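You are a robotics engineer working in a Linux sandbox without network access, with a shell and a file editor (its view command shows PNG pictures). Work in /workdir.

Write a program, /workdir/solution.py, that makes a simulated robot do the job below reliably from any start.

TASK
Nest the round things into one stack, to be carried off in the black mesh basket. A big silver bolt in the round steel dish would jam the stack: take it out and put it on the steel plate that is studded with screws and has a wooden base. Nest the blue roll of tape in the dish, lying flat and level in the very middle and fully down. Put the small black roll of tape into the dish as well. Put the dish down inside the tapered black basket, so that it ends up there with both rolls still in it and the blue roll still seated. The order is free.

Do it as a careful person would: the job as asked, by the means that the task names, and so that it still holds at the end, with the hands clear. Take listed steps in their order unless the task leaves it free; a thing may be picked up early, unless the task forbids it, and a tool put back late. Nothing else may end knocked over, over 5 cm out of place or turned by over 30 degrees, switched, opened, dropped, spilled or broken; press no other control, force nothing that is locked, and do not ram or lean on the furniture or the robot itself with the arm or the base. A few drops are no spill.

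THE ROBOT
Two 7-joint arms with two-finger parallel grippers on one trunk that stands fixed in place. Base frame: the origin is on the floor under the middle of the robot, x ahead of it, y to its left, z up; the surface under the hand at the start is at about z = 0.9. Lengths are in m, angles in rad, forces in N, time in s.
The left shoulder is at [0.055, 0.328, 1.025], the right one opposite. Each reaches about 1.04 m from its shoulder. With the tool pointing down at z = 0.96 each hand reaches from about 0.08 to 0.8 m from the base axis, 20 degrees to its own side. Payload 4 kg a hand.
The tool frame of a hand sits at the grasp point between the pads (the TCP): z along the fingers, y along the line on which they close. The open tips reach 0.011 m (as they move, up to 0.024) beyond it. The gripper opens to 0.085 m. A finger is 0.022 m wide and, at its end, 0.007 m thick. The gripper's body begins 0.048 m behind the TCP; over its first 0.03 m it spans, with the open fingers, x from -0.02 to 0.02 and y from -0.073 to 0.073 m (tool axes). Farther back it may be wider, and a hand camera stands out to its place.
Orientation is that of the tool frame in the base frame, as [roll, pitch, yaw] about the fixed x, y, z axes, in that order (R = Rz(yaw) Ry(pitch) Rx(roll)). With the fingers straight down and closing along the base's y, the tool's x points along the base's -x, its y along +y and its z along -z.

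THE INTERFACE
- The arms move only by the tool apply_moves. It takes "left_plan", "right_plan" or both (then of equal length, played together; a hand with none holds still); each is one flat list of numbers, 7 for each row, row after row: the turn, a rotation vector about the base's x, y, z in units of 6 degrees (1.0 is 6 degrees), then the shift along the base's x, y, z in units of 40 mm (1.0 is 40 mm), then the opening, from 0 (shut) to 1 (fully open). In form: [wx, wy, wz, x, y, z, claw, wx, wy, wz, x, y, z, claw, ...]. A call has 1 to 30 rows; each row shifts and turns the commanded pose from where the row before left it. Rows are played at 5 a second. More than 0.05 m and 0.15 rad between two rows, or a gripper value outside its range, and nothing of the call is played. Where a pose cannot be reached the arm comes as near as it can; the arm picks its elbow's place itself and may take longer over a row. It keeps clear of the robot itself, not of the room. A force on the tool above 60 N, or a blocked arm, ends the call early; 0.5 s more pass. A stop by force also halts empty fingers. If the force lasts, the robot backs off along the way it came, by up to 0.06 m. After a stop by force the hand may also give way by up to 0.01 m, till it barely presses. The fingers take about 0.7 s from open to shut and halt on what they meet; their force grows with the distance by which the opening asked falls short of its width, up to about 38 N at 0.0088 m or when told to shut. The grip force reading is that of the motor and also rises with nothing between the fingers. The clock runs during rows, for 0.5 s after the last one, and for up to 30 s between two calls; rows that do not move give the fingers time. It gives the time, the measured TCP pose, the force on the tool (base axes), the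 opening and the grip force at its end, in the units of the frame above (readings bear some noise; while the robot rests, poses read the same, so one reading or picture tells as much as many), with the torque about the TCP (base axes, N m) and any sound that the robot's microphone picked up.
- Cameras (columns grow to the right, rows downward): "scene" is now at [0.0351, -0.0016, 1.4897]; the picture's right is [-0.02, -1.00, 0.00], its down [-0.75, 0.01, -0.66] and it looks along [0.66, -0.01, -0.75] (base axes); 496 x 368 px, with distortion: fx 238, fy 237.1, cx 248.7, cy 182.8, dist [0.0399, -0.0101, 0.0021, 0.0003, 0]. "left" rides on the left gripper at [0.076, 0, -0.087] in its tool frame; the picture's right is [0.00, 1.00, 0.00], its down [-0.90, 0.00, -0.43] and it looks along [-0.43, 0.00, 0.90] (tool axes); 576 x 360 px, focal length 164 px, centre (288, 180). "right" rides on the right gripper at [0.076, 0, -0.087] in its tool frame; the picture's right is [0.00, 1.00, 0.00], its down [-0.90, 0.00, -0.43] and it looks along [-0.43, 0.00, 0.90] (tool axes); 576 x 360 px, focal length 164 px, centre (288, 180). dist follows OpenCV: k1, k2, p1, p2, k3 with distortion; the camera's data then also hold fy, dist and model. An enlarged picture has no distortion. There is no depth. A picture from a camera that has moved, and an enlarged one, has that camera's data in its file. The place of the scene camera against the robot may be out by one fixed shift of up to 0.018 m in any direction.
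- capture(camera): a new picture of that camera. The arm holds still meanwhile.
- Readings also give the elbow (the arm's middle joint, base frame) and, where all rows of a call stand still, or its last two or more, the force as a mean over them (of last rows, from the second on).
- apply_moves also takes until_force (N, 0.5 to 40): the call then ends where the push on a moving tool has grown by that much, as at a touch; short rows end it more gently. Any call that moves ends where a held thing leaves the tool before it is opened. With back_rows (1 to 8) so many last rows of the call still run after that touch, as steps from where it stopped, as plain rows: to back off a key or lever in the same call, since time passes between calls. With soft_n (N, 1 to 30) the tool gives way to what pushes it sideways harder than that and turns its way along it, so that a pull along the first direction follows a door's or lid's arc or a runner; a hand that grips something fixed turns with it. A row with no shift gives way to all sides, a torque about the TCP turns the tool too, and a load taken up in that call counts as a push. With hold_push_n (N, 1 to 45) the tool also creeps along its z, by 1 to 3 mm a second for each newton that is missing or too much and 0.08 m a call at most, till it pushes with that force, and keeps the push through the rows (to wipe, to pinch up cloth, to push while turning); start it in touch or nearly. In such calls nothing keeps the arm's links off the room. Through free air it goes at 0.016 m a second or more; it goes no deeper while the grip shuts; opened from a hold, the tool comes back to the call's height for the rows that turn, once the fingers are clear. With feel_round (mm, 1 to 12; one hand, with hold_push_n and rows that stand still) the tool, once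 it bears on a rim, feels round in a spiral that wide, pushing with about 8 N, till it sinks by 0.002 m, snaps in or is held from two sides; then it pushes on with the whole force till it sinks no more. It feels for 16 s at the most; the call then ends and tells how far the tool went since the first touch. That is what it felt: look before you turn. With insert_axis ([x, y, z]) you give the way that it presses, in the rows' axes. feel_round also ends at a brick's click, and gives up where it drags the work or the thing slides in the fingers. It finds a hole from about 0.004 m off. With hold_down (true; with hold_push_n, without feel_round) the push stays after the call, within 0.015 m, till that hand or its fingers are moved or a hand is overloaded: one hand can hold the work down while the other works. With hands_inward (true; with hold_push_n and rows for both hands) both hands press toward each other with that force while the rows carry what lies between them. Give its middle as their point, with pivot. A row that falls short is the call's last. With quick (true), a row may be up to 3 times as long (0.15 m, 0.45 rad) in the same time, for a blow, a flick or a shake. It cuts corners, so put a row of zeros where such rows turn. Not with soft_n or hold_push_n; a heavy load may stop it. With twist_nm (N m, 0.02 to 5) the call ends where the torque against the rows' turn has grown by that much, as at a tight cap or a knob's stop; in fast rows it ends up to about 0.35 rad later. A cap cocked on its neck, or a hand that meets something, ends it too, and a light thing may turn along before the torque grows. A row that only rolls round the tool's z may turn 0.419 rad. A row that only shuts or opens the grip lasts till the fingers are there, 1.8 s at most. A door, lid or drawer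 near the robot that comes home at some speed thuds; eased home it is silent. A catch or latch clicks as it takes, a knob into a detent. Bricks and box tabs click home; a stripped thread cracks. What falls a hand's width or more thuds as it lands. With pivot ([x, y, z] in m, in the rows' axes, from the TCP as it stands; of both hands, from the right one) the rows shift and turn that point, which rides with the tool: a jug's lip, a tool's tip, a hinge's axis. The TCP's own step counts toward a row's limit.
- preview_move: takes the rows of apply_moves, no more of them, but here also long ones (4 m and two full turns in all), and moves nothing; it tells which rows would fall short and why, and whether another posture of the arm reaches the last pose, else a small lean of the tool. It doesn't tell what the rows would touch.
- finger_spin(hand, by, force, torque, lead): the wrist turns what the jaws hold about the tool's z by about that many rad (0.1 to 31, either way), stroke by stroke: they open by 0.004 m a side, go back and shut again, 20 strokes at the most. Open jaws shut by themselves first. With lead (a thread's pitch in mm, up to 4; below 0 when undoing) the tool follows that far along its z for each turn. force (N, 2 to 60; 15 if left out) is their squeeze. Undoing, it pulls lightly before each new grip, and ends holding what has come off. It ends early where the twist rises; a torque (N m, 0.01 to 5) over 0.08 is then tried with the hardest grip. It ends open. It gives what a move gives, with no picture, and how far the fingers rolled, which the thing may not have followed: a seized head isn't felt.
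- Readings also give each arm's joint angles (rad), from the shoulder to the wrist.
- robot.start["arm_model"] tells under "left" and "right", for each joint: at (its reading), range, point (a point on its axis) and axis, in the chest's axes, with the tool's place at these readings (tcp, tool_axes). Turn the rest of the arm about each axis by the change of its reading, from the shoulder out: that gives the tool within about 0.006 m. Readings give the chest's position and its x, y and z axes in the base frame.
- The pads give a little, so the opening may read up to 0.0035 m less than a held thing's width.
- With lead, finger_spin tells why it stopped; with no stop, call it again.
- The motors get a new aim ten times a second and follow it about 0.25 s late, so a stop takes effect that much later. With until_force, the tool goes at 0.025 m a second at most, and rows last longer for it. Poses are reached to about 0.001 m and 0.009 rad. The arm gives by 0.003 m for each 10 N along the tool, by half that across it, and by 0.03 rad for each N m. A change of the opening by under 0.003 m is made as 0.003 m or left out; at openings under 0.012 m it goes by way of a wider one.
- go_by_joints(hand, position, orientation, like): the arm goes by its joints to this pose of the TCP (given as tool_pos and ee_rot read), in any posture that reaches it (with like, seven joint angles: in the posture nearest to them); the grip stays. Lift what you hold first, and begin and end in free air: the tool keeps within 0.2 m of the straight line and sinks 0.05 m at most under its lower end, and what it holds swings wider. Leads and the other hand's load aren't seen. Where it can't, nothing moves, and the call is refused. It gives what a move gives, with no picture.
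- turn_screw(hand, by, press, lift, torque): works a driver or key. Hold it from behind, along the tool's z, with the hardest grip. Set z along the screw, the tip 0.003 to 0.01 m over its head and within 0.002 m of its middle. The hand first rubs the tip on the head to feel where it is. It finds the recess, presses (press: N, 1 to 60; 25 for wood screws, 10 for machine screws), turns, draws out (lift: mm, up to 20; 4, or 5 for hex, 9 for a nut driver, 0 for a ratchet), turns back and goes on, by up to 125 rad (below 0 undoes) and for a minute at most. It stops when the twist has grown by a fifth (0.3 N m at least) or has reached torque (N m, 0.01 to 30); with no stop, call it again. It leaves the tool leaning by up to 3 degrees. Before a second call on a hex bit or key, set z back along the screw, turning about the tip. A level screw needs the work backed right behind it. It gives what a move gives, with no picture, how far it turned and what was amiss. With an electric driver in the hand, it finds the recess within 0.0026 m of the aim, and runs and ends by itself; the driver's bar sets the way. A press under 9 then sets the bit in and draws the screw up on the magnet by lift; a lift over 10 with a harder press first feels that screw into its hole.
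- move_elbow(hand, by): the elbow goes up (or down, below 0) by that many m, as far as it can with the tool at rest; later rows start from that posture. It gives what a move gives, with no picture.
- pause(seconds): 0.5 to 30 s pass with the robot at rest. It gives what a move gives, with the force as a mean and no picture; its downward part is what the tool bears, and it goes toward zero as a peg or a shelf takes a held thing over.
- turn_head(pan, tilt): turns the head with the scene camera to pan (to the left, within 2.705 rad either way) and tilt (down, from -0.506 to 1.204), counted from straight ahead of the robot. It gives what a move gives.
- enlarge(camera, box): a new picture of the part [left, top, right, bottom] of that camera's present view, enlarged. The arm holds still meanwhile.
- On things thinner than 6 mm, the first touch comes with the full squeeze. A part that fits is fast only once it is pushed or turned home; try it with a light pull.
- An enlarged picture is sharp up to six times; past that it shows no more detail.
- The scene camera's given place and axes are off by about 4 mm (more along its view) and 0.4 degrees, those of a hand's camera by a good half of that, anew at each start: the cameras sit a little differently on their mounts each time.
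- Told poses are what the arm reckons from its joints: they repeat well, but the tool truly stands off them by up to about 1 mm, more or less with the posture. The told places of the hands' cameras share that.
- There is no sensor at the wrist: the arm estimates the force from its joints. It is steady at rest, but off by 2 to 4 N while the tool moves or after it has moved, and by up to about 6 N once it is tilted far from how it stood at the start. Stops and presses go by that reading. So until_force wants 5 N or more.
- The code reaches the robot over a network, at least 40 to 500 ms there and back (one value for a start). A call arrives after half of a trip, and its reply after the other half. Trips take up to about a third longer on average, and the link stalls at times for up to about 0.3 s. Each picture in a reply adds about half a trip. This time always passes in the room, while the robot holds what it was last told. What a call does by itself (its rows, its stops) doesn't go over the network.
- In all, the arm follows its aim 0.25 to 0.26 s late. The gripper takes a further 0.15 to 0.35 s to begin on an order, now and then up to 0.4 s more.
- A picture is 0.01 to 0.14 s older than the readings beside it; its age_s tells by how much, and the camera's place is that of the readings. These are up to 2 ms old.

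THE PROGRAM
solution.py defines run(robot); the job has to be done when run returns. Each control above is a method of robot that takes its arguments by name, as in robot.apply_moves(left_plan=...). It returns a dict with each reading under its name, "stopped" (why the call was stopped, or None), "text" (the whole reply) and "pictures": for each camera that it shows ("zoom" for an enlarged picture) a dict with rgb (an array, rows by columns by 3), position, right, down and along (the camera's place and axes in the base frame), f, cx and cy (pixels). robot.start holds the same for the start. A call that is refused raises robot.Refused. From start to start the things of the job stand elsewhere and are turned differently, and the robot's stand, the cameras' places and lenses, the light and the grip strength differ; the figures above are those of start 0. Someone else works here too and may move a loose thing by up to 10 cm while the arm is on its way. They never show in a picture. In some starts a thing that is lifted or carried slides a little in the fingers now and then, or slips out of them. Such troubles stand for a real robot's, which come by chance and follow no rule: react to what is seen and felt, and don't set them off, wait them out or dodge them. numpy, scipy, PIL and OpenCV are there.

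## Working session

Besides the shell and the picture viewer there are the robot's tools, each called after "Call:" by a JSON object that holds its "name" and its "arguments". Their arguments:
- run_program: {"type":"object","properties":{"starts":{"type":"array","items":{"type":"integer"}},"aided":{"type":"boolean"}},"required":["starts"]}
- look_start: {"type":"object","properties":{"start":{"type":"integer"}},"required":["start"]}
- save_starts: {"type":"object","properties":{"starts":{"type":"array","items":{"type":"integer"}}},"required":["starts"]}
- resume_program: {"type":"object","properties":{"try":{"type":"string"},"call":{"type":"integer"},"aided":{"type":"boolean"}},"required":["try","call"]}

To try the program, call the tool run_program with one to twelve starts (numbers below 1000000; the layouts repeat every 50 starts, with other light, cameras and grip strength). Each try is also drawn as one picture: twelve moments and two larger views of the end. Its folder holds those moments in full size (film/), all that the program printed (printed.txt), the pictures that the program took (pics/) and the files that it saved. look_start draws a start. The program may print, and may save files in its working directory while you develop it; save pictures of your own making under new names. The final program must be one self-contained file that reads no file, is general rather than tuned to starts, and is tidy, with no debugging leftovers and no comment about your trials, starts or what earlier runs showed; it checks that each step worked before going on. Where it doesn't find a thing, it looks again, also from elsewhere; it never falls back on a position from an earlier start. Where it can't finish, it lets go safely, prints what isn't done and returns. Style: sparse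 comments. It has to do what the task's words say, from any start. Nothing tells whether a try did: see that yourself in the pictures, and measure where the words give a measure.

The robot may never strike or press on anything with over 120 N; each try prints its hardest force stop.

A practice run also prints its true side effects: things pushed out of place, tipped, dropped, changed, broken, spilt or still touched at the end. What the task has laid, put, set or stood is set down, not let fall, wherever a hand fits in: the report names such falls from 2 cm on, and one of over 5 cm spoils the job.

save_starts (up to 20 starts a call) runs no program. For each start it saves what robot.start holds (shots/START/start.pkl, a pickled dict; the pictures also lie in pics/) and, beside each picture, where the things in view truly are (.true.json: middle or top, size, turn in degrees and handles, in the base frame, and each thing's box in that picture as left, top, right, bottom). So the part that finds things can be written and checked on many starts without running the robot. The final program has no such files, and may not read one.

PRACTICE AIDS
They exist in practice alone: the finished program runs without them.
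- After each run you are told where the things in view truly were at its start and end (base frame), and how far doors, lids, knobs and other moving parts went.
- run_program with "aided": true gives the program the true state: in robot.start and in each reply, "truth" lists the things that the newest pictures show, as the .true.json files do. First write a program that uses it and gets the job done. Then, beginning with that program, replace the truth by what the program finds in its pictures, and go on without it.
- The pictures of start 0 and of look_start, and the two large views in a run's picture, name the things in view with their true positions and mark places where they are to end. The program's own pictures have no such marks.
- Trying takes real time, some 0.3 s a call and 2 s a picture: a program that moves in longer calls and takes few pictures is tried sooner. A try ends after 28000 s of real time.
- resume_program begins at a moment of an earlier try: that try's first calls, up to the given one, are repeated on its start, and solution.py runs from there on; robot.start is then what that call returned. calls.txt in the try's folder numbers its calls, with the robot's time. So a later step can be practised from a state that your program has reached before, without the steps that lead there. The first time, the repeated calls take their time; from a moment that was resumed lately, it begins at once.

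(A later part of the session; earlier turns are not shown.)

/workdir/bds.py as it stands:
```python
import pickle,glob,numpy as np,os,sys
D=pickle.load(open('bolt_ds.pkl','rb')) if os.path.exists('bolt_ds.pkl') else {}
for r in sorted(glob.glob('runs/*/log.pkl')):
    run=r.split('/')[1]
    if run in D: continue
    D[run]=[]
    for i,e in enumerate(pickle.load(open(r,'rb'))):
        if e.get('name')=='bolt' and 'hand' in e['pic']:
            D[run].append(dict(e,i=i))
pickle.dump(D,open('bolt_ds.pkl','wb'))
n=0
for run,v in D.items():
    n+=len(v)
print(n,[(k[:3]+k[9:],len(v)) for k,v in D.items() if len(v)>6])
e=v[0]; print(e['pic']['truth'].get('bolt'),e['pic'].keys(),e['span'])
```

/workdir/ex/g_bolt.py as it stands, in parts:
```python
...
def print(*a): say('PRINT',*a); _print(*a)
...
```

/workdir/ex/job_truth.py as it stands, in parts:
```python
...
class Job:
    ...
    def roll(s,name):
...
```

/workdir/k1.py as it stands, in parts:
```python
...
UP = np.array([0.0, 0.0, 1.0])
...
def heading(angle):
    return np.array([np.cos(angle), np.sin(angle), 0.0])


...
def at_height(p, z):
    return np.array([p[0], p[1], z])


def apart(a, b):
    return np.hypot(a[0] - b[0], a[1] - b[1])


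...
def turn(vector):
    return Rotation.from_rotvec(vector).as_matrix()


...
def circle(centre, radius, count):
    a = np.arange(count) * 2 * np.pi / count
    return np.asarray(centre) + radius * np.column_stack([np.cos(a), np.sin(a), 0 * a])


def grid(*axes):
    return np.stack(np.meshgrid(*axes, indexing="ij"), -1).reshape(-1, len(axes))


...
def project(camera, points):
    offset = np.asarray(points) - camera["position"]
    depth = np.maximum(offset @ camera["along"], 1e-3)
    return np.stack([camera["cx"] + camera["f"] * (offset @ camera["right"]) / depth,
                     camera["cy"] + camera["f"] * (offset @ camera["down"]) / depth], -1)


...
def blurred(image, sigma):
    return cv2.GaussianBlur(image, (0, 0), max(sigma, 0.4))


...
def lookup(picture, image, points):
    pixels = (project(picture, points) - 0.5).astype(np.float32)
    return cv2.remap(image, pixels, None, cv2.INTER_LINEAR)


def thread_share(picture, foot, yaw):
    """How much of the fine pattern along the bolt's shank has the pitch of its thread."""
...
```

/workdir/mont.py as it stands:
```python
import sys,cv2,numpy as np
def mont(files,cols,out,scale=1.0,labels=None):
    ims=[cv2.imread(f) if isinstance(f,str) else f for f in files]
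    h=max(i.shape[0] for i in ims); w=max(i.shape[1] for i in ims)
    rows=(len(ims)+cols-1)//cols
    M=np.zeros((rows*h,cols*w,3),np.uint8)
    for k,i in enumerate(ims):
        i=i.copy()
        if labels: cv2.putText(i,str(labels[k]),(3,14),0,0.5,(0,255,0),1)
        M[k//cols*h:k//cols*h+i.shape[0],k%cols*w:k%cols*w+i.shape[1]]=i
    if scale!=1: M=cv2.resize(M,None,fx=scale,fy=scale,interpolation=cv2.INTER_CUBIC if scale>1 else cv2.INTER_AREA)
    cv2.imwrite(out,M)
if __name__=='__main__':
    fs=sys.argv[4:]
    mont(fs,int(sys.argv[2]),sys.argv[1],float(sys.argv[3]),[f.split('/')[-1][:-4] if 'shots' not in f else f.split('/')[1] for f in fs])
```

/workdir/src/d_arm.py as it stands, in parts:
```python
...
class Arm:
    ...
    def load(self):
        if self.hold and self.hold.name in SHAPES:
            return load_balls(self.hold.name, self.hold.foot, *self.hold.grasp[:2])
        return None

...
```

```bash
cd /workdir; python3 bds.py; cat > fb2.py <<'E'
from k1 import *
def ribbing(picture, middle, span):
    """A top view of fine stripes, a cell a millimetre: their clearness as the size, twice their heading as the angle."""
    steps = np.arange(-3 * round(span / 0.001) - 1, 3 * round(span / 0.001) + 2) / 3000
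    corners = grid([0, len(steps) - 1], [0, len(steps) - 1])
    light = lookup(picture, np.log(picture["rgb"].mean(2, dtype=np.float32) + 20), middle + grid(steps, steps, [0]).reshape(len(steps), -1, 3))
    fine = blurred(light, S1) - blurred(light, S2)
    dx, dy = np.gradient(fine)
    energy, even, odd = (blurred(part, S3)[1::3, 1::3] for part in (dx * dx + dy * dy, dx * dx - dy * dy, 2 * dx * dy))
    return (even + 1j * odd) / (energy + FLOOR)
S1,S2,S3,FLOOR=0.6,1.6,2.5,2e-5
if __name__=='__main__':
    import pickle,sys
    from mont import mont
    D=pickle.load(open('bolt_ds.pkl','rb'))
    E=[e for k,v in D.items() if k[:3]=='033' for e in v if 'bolt' in e['pic']['truth'] and e['pic']['truth']['bolt']['centre'][2]<.95]
    print(len(E)); rng=np.random.default_rng(int(sys.argv[1])); ims=[];lab=[]
    for i in rng.choice(len(E),15,False):
        e=E[i]; p=e['pic']; c=np.array(p['truth']['bolt']['centre'])
        R=ribbing(p,c,.05)
        hsv=np.dstack([(np.angle(R)%(2*np.pi))*90/np.pi,np.full(R.shape,255),abs(R)*255]).astype(np.uint8)
        st=np.arange(-100,101)*5e-4
        ims+=[lookup(p,p['rgb'],c+grid(st,st,[0]).reshape(201,201,3))[...,::-1].copy(),cv2.resize(cv2.cvtColor(hsv,cv2.COLOR_HSV2BGR),(201,201))]
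        lab+=[f"{p['f']*.0015/((c-p['position'])@p['along']):.1f}",'']
    mont(ims,6,'v/a.png',1,lab)
E
python3 fb2.py 1
```

```text
801 [('02012', 9), ('02013', 23), ('02115', 7), ('02423', 8), ('02425', 48), ('02426', 11), ('02522', 7), ('02525', 11), ('02639', 10), ('027158', 7), ('027167', 50), ('02751', 7), ('03315', 73), ('03322', 72), ('0333', 72), ('03340', 26), ('03342', 75), ('0337', 75)]
{'name': 'ten millimetre bolt', 'centre': [0.63, 0.09, 0.923], 'size': [0.058, 0.02, 0.017], 'yaw': 90.0, 'tilt': 0, 'foot_top_z': [0.914, 0.931], 't': None} dict_keys(['position', 'right', 'down', 'along', 'f', 'cx', 'cy', 'age_s', 'rgb', 'truth', 'hand', 'side', 'held', 'lens_error']) 0.03
331
```

View /workdir/v/a.png

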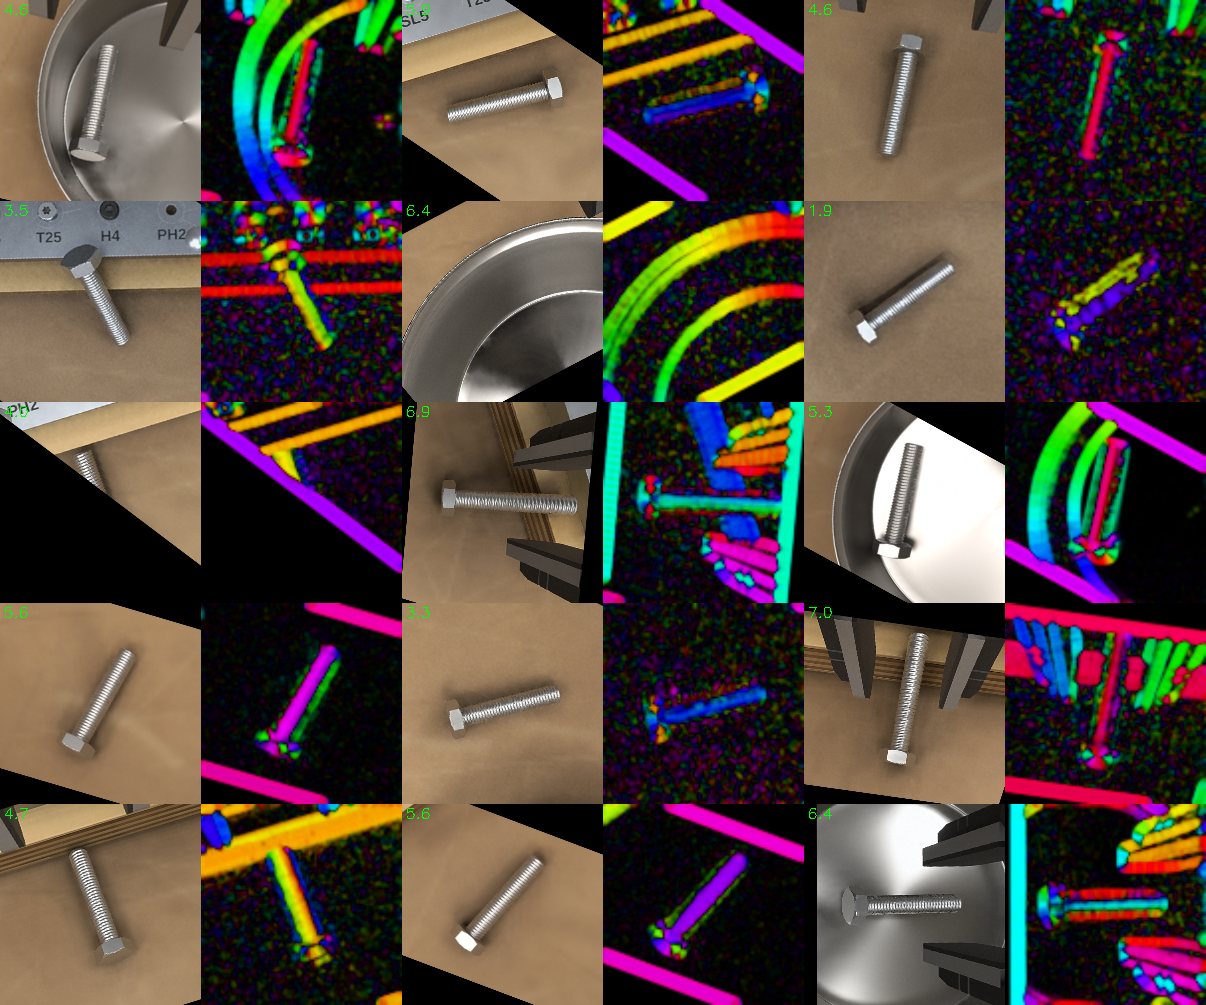

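```bash
cd /workdir; cat > fb3.py <<'E'
from k1 import *
import fb2
from fb2 import ribbing
def scan(picture, guess, span):
    stripes = ribbing(picture, guess + UP * 0.008, span + 0.03)
    cells = grid(*[np.arange(-30, 31)] * 2)
    best = (-1,)
    for yaw in np.radians(np.arange(0, 180, 3)):
        along, across = abs(cells @ turn(UP * yaw)[:2, :2]).T.reshape(2, 61, 61)
        length = np.clip((27 - along) / 4, 0, 1)
        shank, flanks = length * np.clip((3.5 - across) / 2, 0, 1), length * (abs(across - 10) < 2)
        ribs = (stripes * np.exp(-2j * yaw)).real.astype(np.float32)
        score = cv2.filter2D(ribs, -1, shank / shank.sum()) - cv2.filter2D(np.maximum(ribs, 0), -1, flanks / flanks.sum())
        _, top, _, (y, x) = cv2.minMaxLoc(score[30:-30, 30:-30])
        if top > best[0]:
            best = top, guess + np.array([x * 0.001 - span, y * 0.001 - span, 0]), yaw
    return best
def evaluate(e):
    p=e['pic']; t=p['truth'].get('bolt'); g=e['guess']; span=e['span']+.03
    q,f,y=scan(p,g,span)
    if not t: return q,None
    c=np.array(t['centre']); uv=project(p,c)
    ray=c-p['position']; on=p['position']+ray*(g[2]+.008-p['position'][2])/ray[2]
    d=heading(np.radians(t['yaw'])); ends=project(p,c+np.outer([-.027,.027],d))
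    inside=(ends>0).all() and (ends<[576,360]).all() and abs(on-g)[:2].max()<span
    return q,dict(inside=inside,along=(f-on)@d*1e3,across=(f-on)@np.cross(UP,d)*1e3,yaw=(np.degrees(y)-t['yaw']+90)%180-90,res=p['f']*.0015/(ray@p['along']),z=c[2],dz=c[2]-g[2]-.008,ts=thread_share(p,f,y))
if __name__=='__main__':
    import pickle,time
    D=pickle.load(open('bolt_ds.pkl','rb')); R=[]; t0=time.time()
    for k,v in D.items():
        for n,e in enumerate(v):
            if 'guess' in e and 'span' in e and e['guess'][2]<.96: R.append((k,n,*evaluate(e)))
    pickle.dump(R,open('v/R.pkl','wb')); print(len(R),time.time()-t0)
E
cat > fb3s.py <<'E'
import pickle,numpy as np
np.set_printoptions(precision=2,suppress=True,linewidth=170)
R=pickle.load(open('v/R.pkl','rb'))
pos=[r for r in R if r[3] and r[3]['inside'] and r[3]['z']<.95]
hit=lambda r:r[3] and abs(r[3]['along'])<20 and abs(r[3]['across'])<8 and abs(r[3]['yaw'])<25
for lo,hi in((0,2.2),(2.2,3),(3,4),(4,5.5),(5.5,99)):
    v=[r for r in pos if lo<r[3]['res']<=hi]; h=[r for r in v if hit(r)]
    print(lo,hi,len(v),len(h),np.sort([r[2] for r in h])[:10],np.median([r[2] for r in h]).round(2))
neg=sorted([r for r in R if not hit(r)],key=lambda r:-r[2]); print('neg',[(r[0],r[1],round(r[2],2)) for r in neg[:10]])
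print('low',[(r[0],r[1],round(r[2],2),bool(hit(r))) for r in sorted([r for r in pos if r[3]['res']>3],key=lambda r:r[2])[:14]])
g=[r for r in pos if hit(r) and r[3]['res']>4 and r[2]>.4]
for k in('along','across','yaw'): print(k,np.percentile([r[3][k] for r in g],[0,2,16,50,84,98,100]))
E
python3 fb3.py && python3 fb3s.py
```

```text
744 227.34926748275757
0 2.2 75 37 [0.16 0.17 0.18 0.19 0.19 0.19 0.2  0.21 0.22 0.23] 0.31
2.2 3 5 3 [0.29 0.48 0.54] 0.48
3 4 151 135 [0.16 0.2  0.21 0.22 0.24 0.25 0.26 0.27 0.29 0.31] 0.63
4 5.5 174 166 [0.21 0.22 0.24 0.25 0.26 0.26 0.29 0.3  0.3  0.31] 0.53
5.5 99 268 258 [0.28 0.28 0.32 0.32 0.32 0.32 0.34 0.34 0.35 0.36] 0.62
neg [('020_start13', 9, 0.43), ('020_start13', 12, 0.42), ('020_start13', 15, 0.42), ('024_start29', 2, 0.41), ('033_start3', 43, 0.39), ('033_start3', 4, 0.38), ('033_start42', 37, 0.34), ('020_start13', 16, 0.33), ('033_start3', 23, 0.33), ('021_start20', 0, 0.32)]
low [('033_start3', 16, 0.08, False), ('033_start3', 17, 0.08, False), ('033_start3', 13, 0.09, False), ('027_start167', 45, 0.1, False), ('033_start3', 10, 0.13, False), ('033_start3', 15, 0.15, False), ('033_start42', 5, 0.16, True), ('033_start3', 12, 0.17, False), ('033_start22', 66, 0.2, False), ('024_start26', 6, 0.2, True), ('026_start37', 0, 0.21, True), ('026_start39', 2, 0.21, True), ('024_start29', 3, 0.22, False), ('027_start150', 1, 0.22, True)]
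along [-16.22 -11.3   -8.62   2.76   6.49   8.12  10.45]
across [-4.1  -3.31 -1.3  -0.06  1.3   2.34  4.02]
yaw [-7. -4. -1.  0.  3.  7.  8.]
```

```bash
cd /workdir; cat > fbv.py <<'E'
from fb3 import *
import pickle,sys
from mont import mont
D=pickle.load(open('bolt_ds.pkl','rb'))
ims=[];lab=[]
for a in sys.argv[1:]:
    k,n=a.split(':'); k=k[:3]+'_start'+k[3:]; e=D[k][int(n)]; p=e['pic']; g=e['guess']; span=e['span']+.03
    q,f,y=scan(p,g,span); c=g+UP*.008
    if 'bolt' in p['truth']: c=at_height((np.array(p['truth']['bolt']['centre'])+f)/2,c[2])
    R=ribbing(p,c,.05)
    hsv=np.dstack([(np.angle(R)%(2*np.pi))*90/np.pi,np.full(R.shape,255),abs(R)*255]).astype(np.uint8)
    st=np.arange(-125,126)*4e-4
    im=lookup(p,p['rgb'],c+grid(st,st,[0]).reshape(251,251,3))[...,::-1].copy()
    for s in(-1,1): cv2.circle(im,tuple((125+(f+s*.025*heading(y)-c)[1::-1]/4e-4).astype(int).tolist()),3,(0,0,255),1)
    ims+=[im,cv2.resize(cv2.cvtColor(hsv,cv2.COLOR_HSV2BGR),(251,251))]
    lab+=[f"{a} {q:.2f} r{p['f']*.0015/((c-p['position'])@p['along']):.1f}",'']
mont(ims,6,'v/a.png',1,lab)
E
python3 fbv.py 02013:9 02429:2 0333:43 0333:4 03342:37 02120:0 0333:16 027167:45 03342:5 03322:66 02426:6 02637:0 02639:2 02429:3 027150:1
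```

```text
(no output)
```

View /workdir/v/a.png

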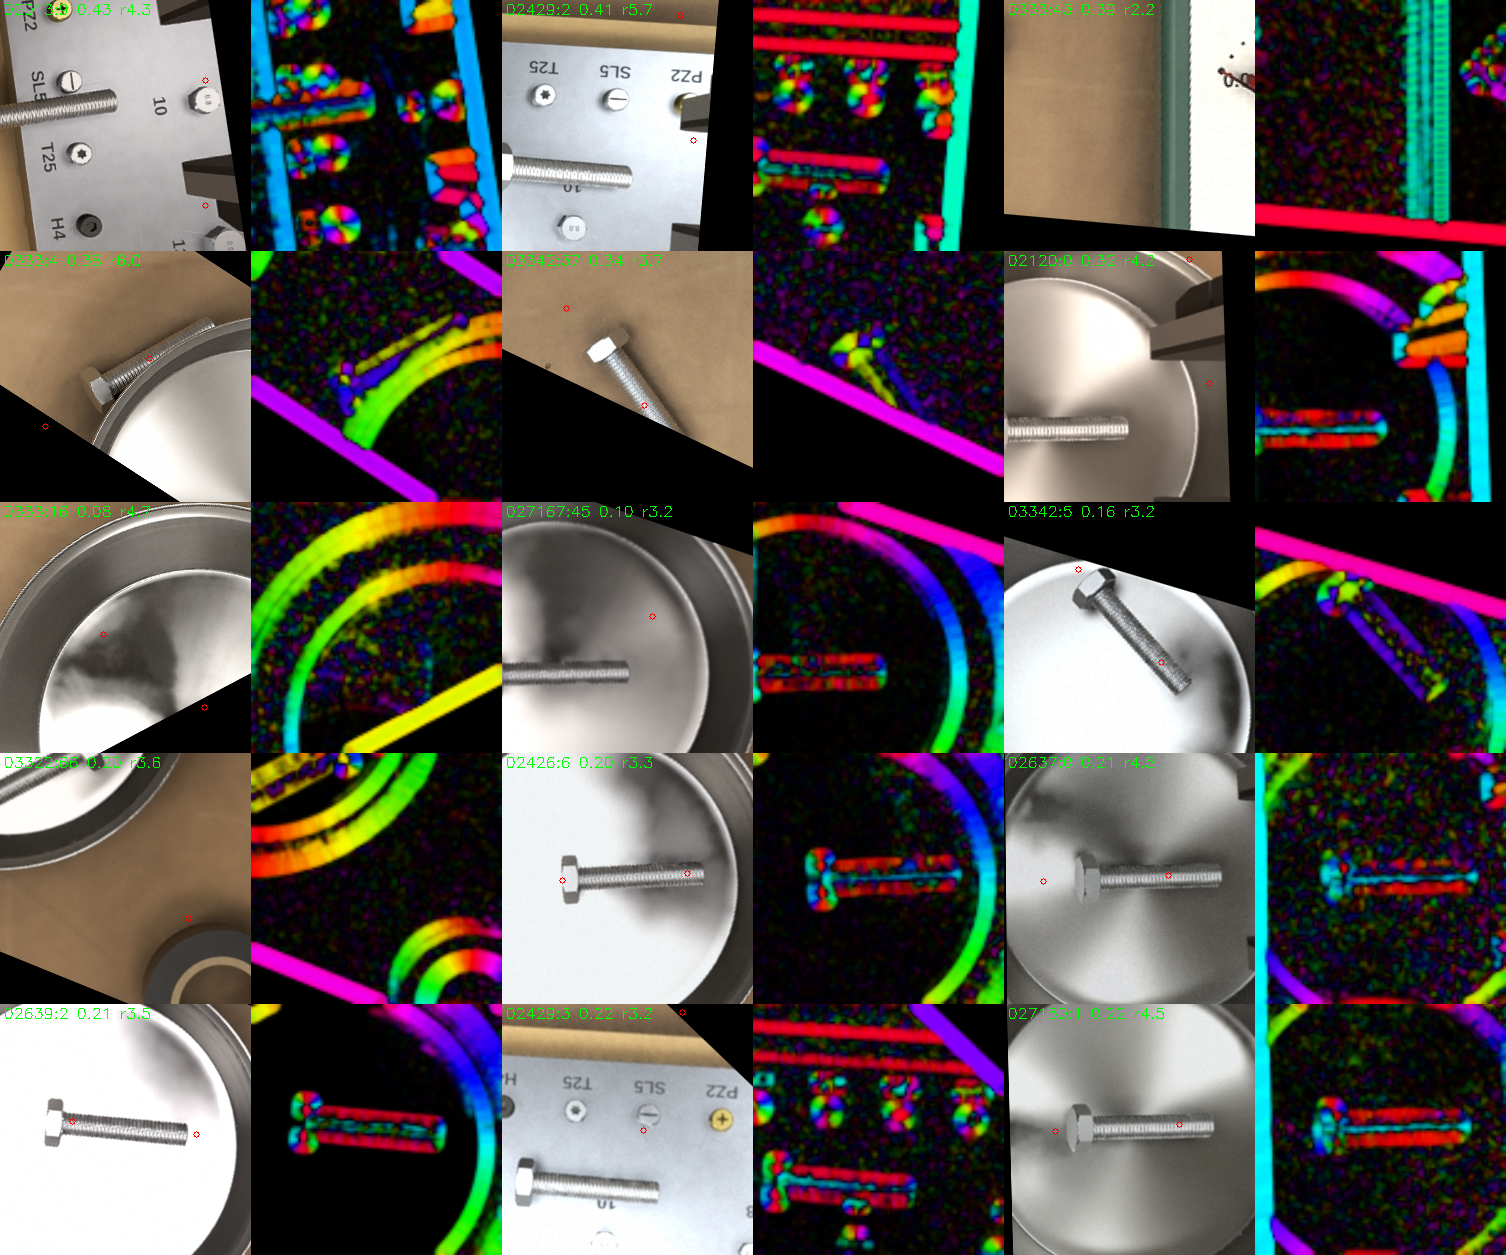

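```bash
cd /workdir; cat > fb4.py <<'E'
from k1 import *
import sys
P=dict(S1=0.6,S2=1.5,S3=2.0,FLOOR=1e-5,SAT=1.5,FL=9,END=0.25,MIN=0.5,LEAK=0.0)
for a in sys.argv[1:]:
    if '=' in a: k,v=a.split('='); P[k]=float(v)
def grain(picture, middle, cells):
    steps = np.arange(-3 * cells - 1, 3 * cells + 2) / 3000
    pixels = (project(picture, middle + grid(steps, steps, [0]).reshape(len(steps), -1, 3)) - 0.5).astype(np.float32)
    light = cv2.remap(np.log(picture["rgb"].mean(2, dtype=np.float32) + 20), pixels, None, cv2.INTER_LINEAR, borderValue=np.nan)
    dx, dy = np.nan_to_num(np.gradient(blurred(light, P['S1']) - blurred(light, P['S2'])))
    return blurred(np.dstack([dx * dx, 2 * dx * dy, dy * dy]), P['S3'])[1::3, 1::3]
def scan(picture, guess, span):
    cells = round(span * 1000) + 35
    tensor = grain(picture, guess + UP * 0.008, cells)
    steps = np.arange(-cells, cells + 1)
    best = (-1,)
    for yaw in np.radians(np.arange(0, 180, 3)):
        c, s = np.cos(yaw), np.sin(yaw)
        energy = (tensor @ np.float32([c*c, c*s, s*s]) + P['FLOOR'])
        busy = np.log(energy)
        if P['LEAK']: busy=np.log(np.maximum(energy-P['LEAK']*(tensor @ np.float32([s*s, -c*s, c*c])),P['FLOOR']))
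        M = cv2.getRotationMatrix2D((cells, cells), -np.degrees(yaw), 1)
        busy = cv2.warpAffine(busy, M, busy.shape, borderValue=float(np.log(P['FLOOR'])))
        core = cv2.blur(busy, (5, 1))
        def sat(x): return x / (abs(x) + P['SAT'])
        FL=int(P['FL'])
        l, r = (sat(core - np.roll(busy, k, 1)) for k in (-FL, FL))
        pw=(l+r)/2
        part = cv2.blur(pw, (1, 15))
        parts=[np.roll(part,k,0) for k in (-15,0,15)]
        score=(1-P['MIN'])*np.mean(parts,0)+P['MIN']*np.min(parts,0)
        longer=cv2.blur(pw,(1,57))
        score=(1-P['END'])*score+P['END']*longer
        _, top, _, (v, u) = cv2.minMaxLoc(score[30:-30, 30:-30])
        if top > best[0]:
            best = top, guess + turn(UP * yaw) @ [u+30 - cells, v+30 - cells, 0] / 1000, yaw
    return best
import fb3
fb3.scan=scan
if __name__=='__main__':
    import pickle,time
    D=pickle.load(open('bolt_ds.pkl','rb')); R=[]; t0=time.time()
    for k,v in D.items():
        for n,e in enumerate(v):
            if 'guess' in e and 'span' in e and e['guess'][2]<.96 and e['span']<.09: R.append((k,n,*fb3.evaluate(e)))
    pickle.dump(R,open('v/R.pkl','wb')); print(len(R),time.time()-t0)
E
sed -i 's/from fb3 import \*/from fb4 import *\nfrom fb2 import ribbing/; s/for a in sys.argv\[1:\]:/for a in [a for a in sys.argv[1:] if ":" in a]:/' fbv.py; python3 fb4.py && python3 fb3s.py
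```

```text
660 37.83166217803955
0 2.2 0 0 [] nan
2.2 3 0 0 [] nan
3 4 151 150 [0.46 0.48 0.51 0.51 0.52 0.54 0.54 0.54 0.58 0.59] 0.74
4 5.5 174 168 [0.6  0.61 0.62 0.64 0.64 0.65 0.66 0.66 0.67 0.67] 0.77
5.5 99 268 263 [0.55 0.56 0.58 0.59 0.6  0.6  0.61 0.61 0.62 0.63] 0.77
neg [('033_start7', 28, 0.69), ('033_start7', 31, 0.69), ('033_start3', 13, 0.69), ('033_start3', 15, 0.67), ('020_start13', 16, 0.65), ('033_start7', 29, 0.65), ('033_start3', 17, 0.65), ('033_start3', 16, 0.65), ('020_start13', 13, 0.65), ('033_start3', 8, 0.64)]
low [('020_start13', 14, 0.46, True), ('020_start13', 11, 0.48, True), ('020_start13', 8, 0.51, True), ('028_start167', 3, 0.51, True), ('026_start37', 4, 0.52, True), ('020_start13', 17, 0.54, True), ('027_start62', 3, 0.54, True), ('029_start37', 3, 0.54, True), ('026_start37', 3, 0.55, True), ('029_start37', 2, 0.56, True), ('020_start13', 9, 0.57, False), ('033_start22', 42, 0.58, True), ('027_start62', 2, 0.58, True), ('027_start150', 4, 0.59, True)]
along [-10.37  -2.94   2.12   4.12   7.89   9.65  11.57]
across [-3.72 -3.22 -1.97 -0.3   1.29  3.66  5.31]
yaw [-9. -4. -1.  1.  3.  5.  8.]
numpy/_core/fromnumeric.py:3860: RuntimeWarning: Mean of empty slice.
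  return _methods._mean(a, axis=axis, dtype=dtype,
numpy/_core/_methods.py:144: RuntimeWarning: invalid value encountered in scalar divide
  ret = ret.dtype.type(ret / rcount)
```

```bash
cd /workdir; python3 - <<'E' > v/neg.txt
import pickle
R=pickle.load(open('v/R.pkl','rb'))
hit=lambda r:r[3] and abs(r[3]['along'])<20 and abs(r[3]['across'])<8 and abs(r[3]['yaw'])<25
neg=sorted([r for r in R if not hit(r)],key=lambda r:-r[2])
print(' '.join(f"{r[0][:3]}{r[0][9:]}:{r[1]}" for r in neg[0:45:3]))
E
sed -i "s/if 'bolt' in p\['truth'\]: c=.*/c=at_height(f,c[2])/" fbv.py; python3 fbv.py $(cat v/neg.txt)
```

```text
(no output)
```

View /workdir/v/a.png

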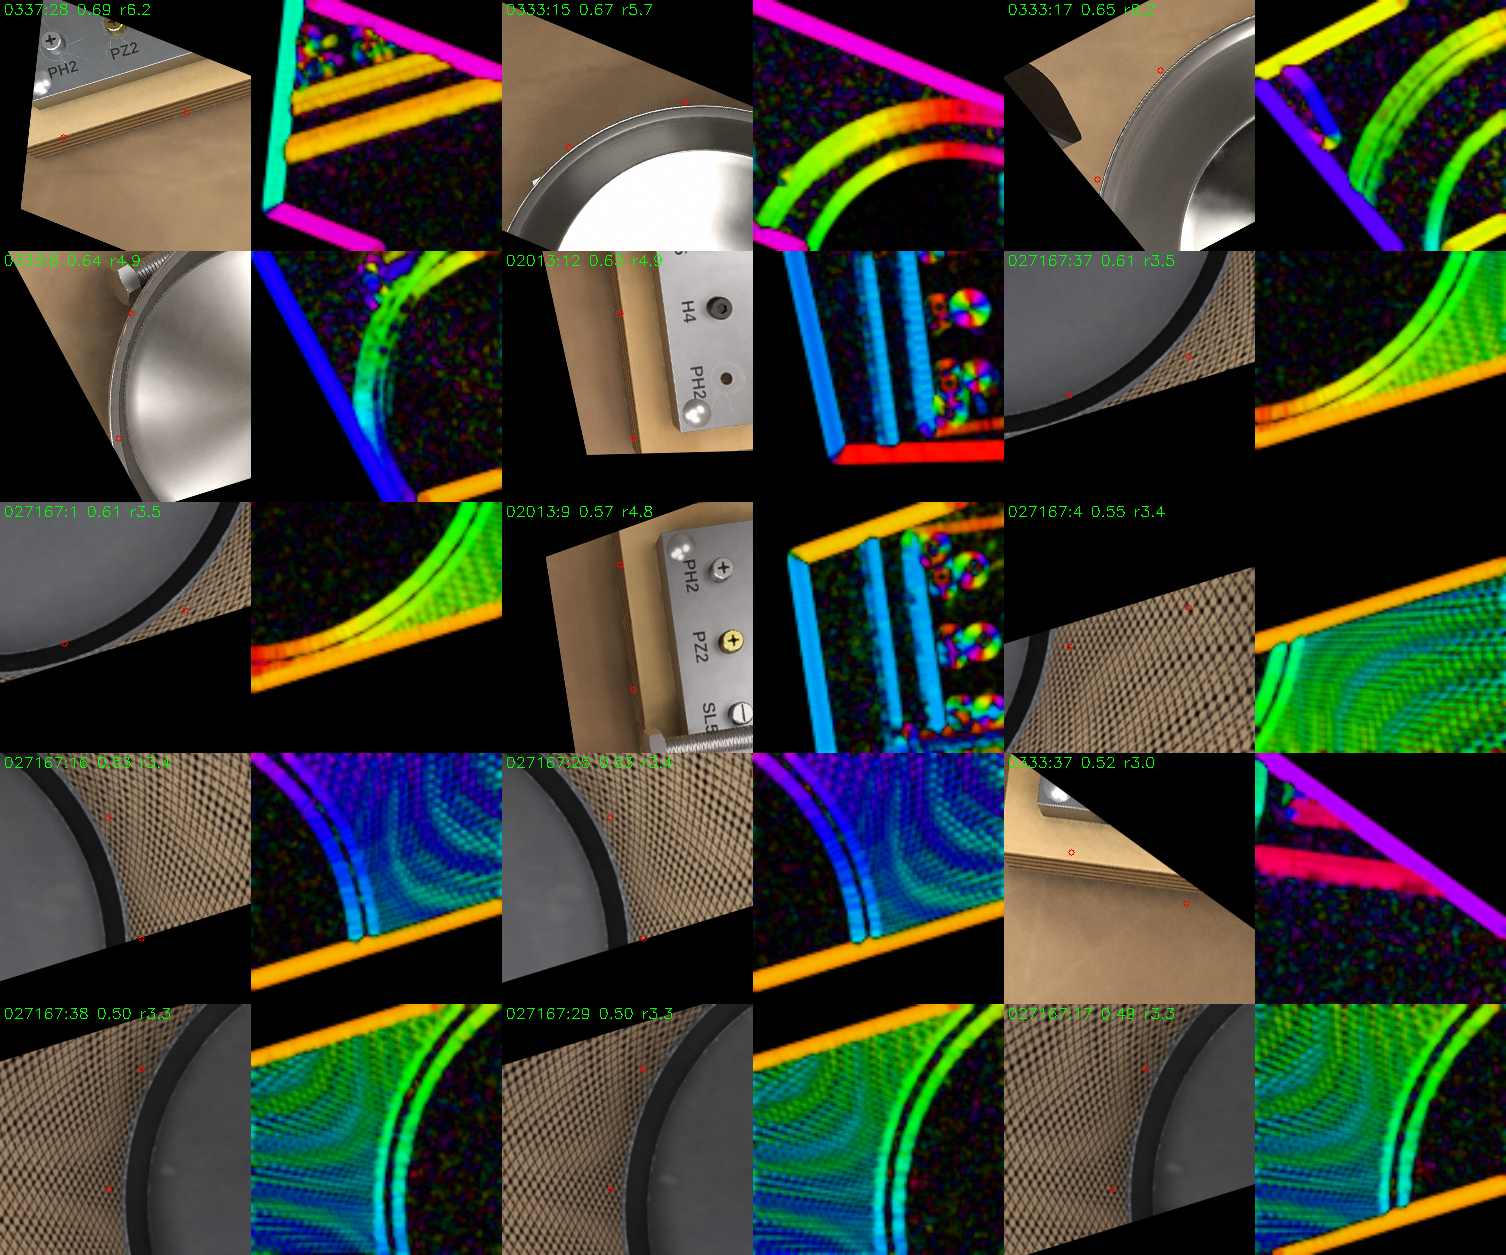

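```bash
cd /workdir; cat > fb5.py <<'E'
from k1 import *
import sys
P=dict(BW=0.16,FLOOR=0.004,SAT=1.0,FL=9,END=0.25,MIN=0.5,CW=5,SIDE=0.0,ENDS=0.0,FQ=1.0,SM=1.0)
for a in sys.argv[1:]:
    if '=' in a: k,v=a.split('='); P[k]=float(v)
def scan(picture, guess, span):
    cells = round(span * 1000) + 35
    steps = np.arange(-3 * cells, 3 * cells) / 3000
    pixels = (project(picture, guess + UP * 0.008 + grid(steps, steps, [0]).reshape(len(steps), -1, 3)) - 0.5).astype(np.float32)
    light = cv2.remap(np.log(picture["rgb"].mean(2, dtype=np.float32) + 20), pixels, None, cv2.INTER_CUBIC, borderMode=cv2.BORDER_REPLICATE)
    hidden = ((pixels<0)|(pixels>picture['rgb'].shape[1::-1])).any(2)[::3,::3].astype(np.float32)
    spectrum = np.fft.fft2(light-light.mean())/9
    n=2*cells
    near=np.fft.fftfreq(n,1/n).astype(int)
    bell=np.exp(-0.5*(near/n/P['BW'])**2); bell=np.outer(bell,bell).astype(np.float32)
    best = (-1,)
    for yaw in np.radians(np.arange(0, 180, 3)):
        i,j=np.round(heading(yaw)[:2]*n/1.5*P['FQ']).astype(int)
        busy=np.log(blurred(abs(np.fft.ifft2(spectrum[np.ix_(near+i,near+j)]*bell)).astype(np.float32),P['SM'])+np.float32(P['FLOOR']))
        M = cv2.getRotationMatrix2D((cells, cells), -np.degrees(yaw), 1)
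        busy[hidden>0]=np.nan
        busy = cv2.warpAffine(busy, M, busy.shape, borderValue=np.nan)
        core = cv2.filter2D(busy, -1, np.ones((1,int(P['CW'])),np.float32)/P['CW'])
        def sat(x): return np.nan_to_num(x / (abs(x) + P['SAT']))
        FL=int(P['FL'])
        l, r = (sat(core - np.roll(busy, k, 1)) for k in (-FL, FL))
        pw=(l+r)/2*(1-P['SIDE'])+P['SIDE']*np.minimum(l,r)
        part = cv2.blur(pw, (1, 15))
        parts=[np.roll(part,k,0) for k in (-15,0,15)]
        score=(1-P['MIN'])*np.mean(parts,0)+P['MIN']*np.min(parts,0)
        longer=cv2.blur(pw,(1,57))
        score=(1-P['END'])*score+P['END']*longer
        _, top, _, (v, u) = cv2.minMaxLoc(score[30:-30, 30:-30])
        if top > best[0]:
            best = top, guess + turn(UP * yaw) @ [u+30 - cells, v+30 - cells, 0] / 1000, yaw
    return best
import fb3
fb3.scan=scan
if __name__=='__main__':
    import pickle,time
    D=pickle.load(open('bolt_ds.pkl','rb')); R=[]; t0=time.time()
    for k,v in D.items():
        for n,e in enumerate(v):
            if 'guess' in e and 'span' in e and e['guess'][2]<.96 and e['span']<.09: R.append((k,n,*fb3.evaluate(e)))
    pickle.dump(R,open('v/R.pkl','wb')); print(len(R),time.time()-t0)
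E
sed -i 's/from fb4/from fb5/' fbv.py; sed -i 's/(0,2.2),(2.2,3),(3,4)/(2.2,4)/' fb3s.py; python3 fb5.py && python3 fb3s.py
```

```text
660 61.66463613510132
2.2 4 151 149 [0.44 0.44 0.45 0.46 0.46 0.47 0.47 0.48 0.49 0.5 ] 0.68
4 5.5 174 172 [0.44 0.48 0.5  0.54 0.57 0.57 0.59 0.6  0.6  0.61] 0.71
5.5 99 268 264 [0.35 0.47 0.5  0.5  0.51 0.51 0.52 0.52 0.53 0.53] 0.71
neg [('020_start13', 10, 0.49), ('020_start13', 13, 0.49), ('020_start13', 9, 0.45), ('033_start3', 13, 0.43), ('027_start167', 28, 0.42), ('027_start167', 2, 0.41), ('027_start167', 29, 0.41), ('027_start167', 16, 0.4), ('027_start167', 10, 0.4), ('027_start167', 44, 0.4)]
low [('033_start3', 15, 0.29, False), ('033_start3', 12, 0.35, True), ('033_start3', 17, 0.37, False), ('033_start3', 16, 0.38, False), ('033_start3', 10, 0.4, False), ('033_start3', 13, 0.43, False), ('026_start37', 4, 0.44, True), ('029_start37', 3, 0.44, True), ('033_start3', 8, 0.44, True), ('020_start13', 9, 0.45, False), ('020_start13', 14, 0.45, True), ('028_start167', 3, 0.46, True), ('020_start13', 11, 0.46, True), ('027_start62', 3, 0.47, True)]
along [-14.48  -6.29   1.51   3.84   6.25   8.67  10.36]
across [-3.81 -3.09 -1.75 -0.21  1.18  2.66  4.02]
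yaw [-9. -5. -1.  0.  2.  5.  8.]
```

```bash
cd /workdir; python3 fbv.py 02013:10 02013:9 0333:13 027167:28 027167:2 027167:10 02637:4 02937:3 02013:14 028167:3 02762:3 0333:8
```

```text
(no output)
```

View /workdir/v/a.png

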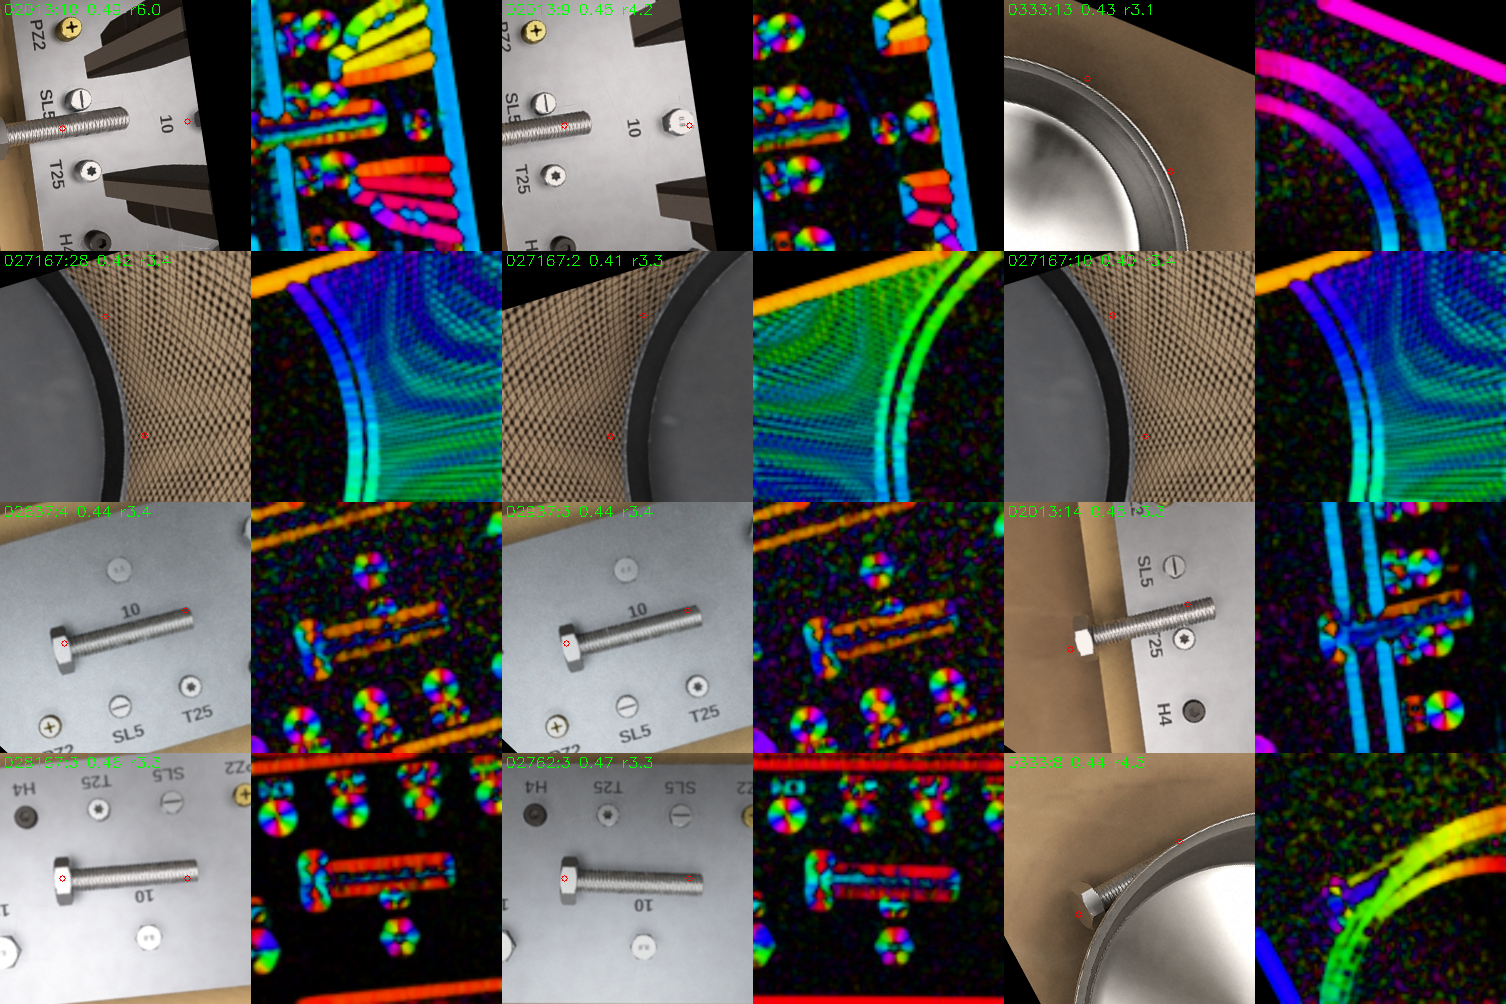

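```bash
cd /workdir; cat > nds.py <<'E'
import pickle,glob,numpy as np
from k1 import *
rng=np.random.default_rng(0); N=[]
for r in sorted(glob.glob('runs/02[1456789]*/log.pkl')+glob.glob('runs/03*/log.pkl')):
    for i,e in enumerate(pickle.load(open(r,'rb'))):
        p=e['pic']
        if 'hand' not in p: continue
        ray=p['along']+((288-p['cx'])*p['right']+(180-p['cy'])*p['down'])/p['f']
        g=p['position']+ray*(0.915-p['position'][2])/ray[2]; res=p['f']*.0015/((g-p['position'])@p['along'])
        t=p['truth'].get('bolt')
        if res>2.8 and (not t or apart(t['centre'],g)>.11) and rng.uniform()<(.3 if e['name']!='bolt' else 1): N.append((r[5:-8],i,p,g-UP*.008,res))
pickle.dump(N,open('neg_ds.pkl','wb')); print(len(N),sum(n[4]>4.5 for n in N))
E
python3 nds.py; cat > fb6.py <<'E'
from fb5 import *
import pickle,fb3
def share(picture, foot, yaw):
    lines = grid([-0.002, -0.001, 0, 0.001, 0.002], np.arange(200) * 0.0002 - 0.02, [0.0095])[:, [1, 0, 2]]
    light = lookup(picture, picture["rgb"].astype(np.float32).mean(2), (foot + lines @ turn(UP * yaw).T).reshape(5, -1, 3))
    power = (abs(np.fft.rfft(light * np.hanning(200))) ** 2).sum(0)
    return np.convolve(power[18:38], np.ones(5)).max() / (power[8:].sum() + 1e-6)
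fb3.thread_share=share
np.set_printoptions(precision=2,suppress=True,linewidth=170)
D=pickle.load(open('bolt_ds.pkl','rb'))
R=[(k,n,*fb3.evaluate(e)) for k,v in D.items() for n,e in enumerate(v) if 'guess' in e and 'span' in e and e['guess'][2]<.96 and e['span']<.09]
del D
hit=lambda r:r[3] and abs(r[3]['along'])<20 and abs(r[3]['across'])<8 and abs(r[3]['yaw'])<25
pos=[r for r in R if hit(r) and r[3]['inside'] and r[3]['z']<.95]
NN=[]
for run,i,p,g,res in pickle.load(open('neg_ds.pkl','rb')):
    q,f,y=scan(p,g,.07); NN.append((q,share(p,f,y),res,run,i))
pickle.dump((pos,NN),open('v/R6.pkl','wb'))
for lo,hi in((2.8,4.5),(4.5,99)):
    a=np.array([(r[2],r[3]['ts']) for r in pos if lo<r[3]['res']<=hi]); b=np.array([n[:2] for n in NN if lo<n[2]<=hi])
    print(lo,len(a),len(b))
    for nm,fn in(('q',lambda x:x[:,0]),('ts',lambda x:x[:,1]),('min',lambda x:x.min(1)),('geo',lambda x:np.sqrt(x.prod(1).clip(0)))):
        print('  ',nm,np.sort(fn(a))[:8],np.sort(fn(b))[::-1][:8])
g=[r for r in pos if r[3]['res']>4.5]
for k in('along','across','yaw'): print(k,np.percentile([r[3][k] for r in g],[0,2,16,50,84,98,100]))
E
python3 fb6.py SIDE=0.5 END=0.15
```

```text
351 68
2.8 239 283
   q [0.4  0.41 0.42 0.42 0.43 0.46 0.46 0.46] [0.44 0.43 0.42 0.41 0.39 0.39 0.39 0.39]
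   ts [0.12 0.13 0.2  0.31 0.32 0.33 0.36 0.38] [0.48 0.42 0.42 0.41 0.4  0.39 0.38 0.37]
   min [0.12 0.13 0.2  0.31 0.32 0.33 0.36 0.38] [0.42 0.37 0.36 0.35 0.35 0.3  0.3  0.3 ]
   geo [0.26 0.26 0.33 0.37 0.42 0.44 0.45 0.46] [0.45 0.39 0.38 0.37 0.36 0.32 0.32 0.31]
4.5 341 68
   q [0.34 0.43 0.46 0.46 0.46 0.46 0.46 0.47] [0.24 0.24 0.24 0.23 0.23 0.23 0.23 0.22]
   ts [0.02 0.08 0.09 0.11 0.12 0.13 0.18 0.18] [0.22 0.21 0.21 0.19 0.18 0.18 0.18 0.17]
   min [0.02 0.08 0.09 0.11 0.12 0.13 0.18 0.18] [0.18 0.18 0.18 0.18 0.17 0.17 0.16 0.16]
   geo [0.09 0.19 0.22 0.23 0.28 0.29 0.32 0.33] [0.21 0.19 0.19 0.19 0.18 0.18 0.18 0.18]
along [-14.48  -8.37   1.21   4.39   7.27  10.01  11.15]
across [-3.81 -3.31 -1.77 -0.12  1.45  3.07  4.68]
yaw [-8. -5. -1.  0.  3.  5.  8.]
```

```bash
cd /workdir; python3 - <<'E'
s=open('fb5.py').read()
s=s.replace("""        part = cv2.blur(pw, (1, 15))
        parts=[np.roll(part,k,0) for k in (-15,0,15)]""","""        PL,PN=int(P['PL']),int(P['PN'])
        part = cv2.blur(pw, (1, PL))
        parts=[np.roll(part,round(k),0) for k in np.linspace(-1,1,PN)*(P['LEN']-PL)/2]""").replace("SM=1.0","SM=1.0,PL=15,PN=3,LEN=45")
open('fb5.py','w').write(s)
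s=open('fb6.py').read()
s=s.replace("('q',lambda x:x[:,0]),('ts',lambda x:x[:,1]),('min',lambda x:x.min(1)),('geo',lambda x:np.sqrt(x.prod(1).clip(0)))","('q',lambda x:x[:,0]),")
open('fb6.py','w').write(s)
E
export OMP_NUM_THREADS=1; (python3 fb6.py SIDE=1 END=0 PL=9 PN=5 LEN=49 > v/o1.txt; python3 fb6.py SIDE=1 END=0 PL=9 PN=5 LEN=49 FLOOR=0.002 FL=8 > v/o2.txt;  python3 fb6.py SIDE=0.5 END=0 PL=9 PN=5 LEN=49 BW=0.12 CW=7 > v/o3.txt); tail v/o[123].txt
```

```text
==> v/o1.txt <==
2.8 239 283
   q [0.33 0.36 0.37 0.38 0.38 0.4  0.41 0.42] [0.41 0.41 0.41 0.37 0.36 0.36 0.36 0.35]
4.5 340 68
   q [0.31 0.33 0.34 0.35 0.35 0.37 0.39 0.39] [0.22 0.2  0.2  0.2  0.2  0.19 0.19 0.19]
along [-13.98  -6.8    2.88   5.3    7.32   9.75  14.16]
across [-3.98 -3.43 -1.76 -0.07  1.62  3.27  5.31]
yaw [-10.  -5.  -1.   0.   3.   5.   8.]

==> v/o2.txt <==
2.8 238 283
   q [0.28 0.29 0.33 0.34 0.35 0.35 0.36 0.37] [0.48 0.46 0.45 0.42 0.41 0.4  0.4  0.39]
4.5 340 68
   q [0.3  0.31 0.35 0.35 0.35 0.37 0.37 0.39] [0.24 0.24 0.24 0.23 0.23 0.21 0.2  0.2 ]
along [-15.19  -7.73   3.24   5.68   7.48   9.49  17.22]
across [-4.52 -3.33 -1.76  0.    1.54  2.8   4.77]
yaw [-11.    -5.    -2.     0.     2.76   5.     7.  ]

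==> v/o3.txt <==
2.8 244 283
   q [0.3  0.33 0.35 0.36 0.36 0.37 0.38 0.39] [0.39 0.38 0.38 0.37 0.34 0.34 0.34 0.34]
4.5 341 68
   q [0.27 0.37 0.39 0.39 0.39 0.4  0.41 0.41] [0.28 0.26 0.26 0.26 0.24 0.24 0.24 0.23]
along [-14.58  -9.9    1.7    5.16   7.24   9.41  10.73]
across [-3.69 -3.03 -1.78 -0.04  1.55  3.    4.84]
yaw [-9. -7. -2.  0.  3.  7. 11.]
```

```bash
cd /workdir; export OMP_NUM_THREADS=1; python3 fb6.py SIDE=0.5 END=0 FLOOR=0.006; cat > fbn.py <<'E'
from fb5 import *
import pickle
from mont import mont
pos,NN=pickle.load(open('v/R6.pkl','rb')); N=pickle.load(open('neg_ds.pkl','rb'))
ims=[];lab=[]
for k in np.argsort([-n[0] for n in NN])[0:36:2]:
    run,i,p,g,res=N[k]; q,f,y=scan(p,g,.07); c=f+UP*.008; st=np.arange(-125,126)*4e-4
    im=lookup(p,p['rgb'],c+grid(st,st,[0]).reshape(251,251,3))[...,::-1].copy()
    for s in(-1,1): cv2.circle(im,tuple((125+(s*.025*heading(y))[1::-1]/4e-4).astype(int).tolist()),3,(0,0,255),1)
    ims.append(im); lab.append(f'{q:.2f} r{res:.1f}')
mont(ims,6,'v/a.png',1,lab)
E
python3 fbn.py SIDE=0.5 END=0 FLOOR=0.006
```

```text
2.8 242 283
   q [0.35 0.36 0.37 0.38 0.38 0.38 0.39 0.42] [0.41 0.38 0.38 0.38 0.38 0.38 0.38 0.38]
4.5 341 68
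   q [0.3  0.41 0.42 0.42 0.43 0.43 0.44 0.44] [0.23 0.23 0.22 0.22 0.22 0.21 0.21 0.2 ]
along [-14.48  -7.99   0.54   5.76   7.87  10.38  15.86]
across [-4.29 -3.4  -1.78 -0.09  1.45  3.03  4.68]
yaw [-9.  -5.  -1.   0.   3.   6.2  8. ]
```

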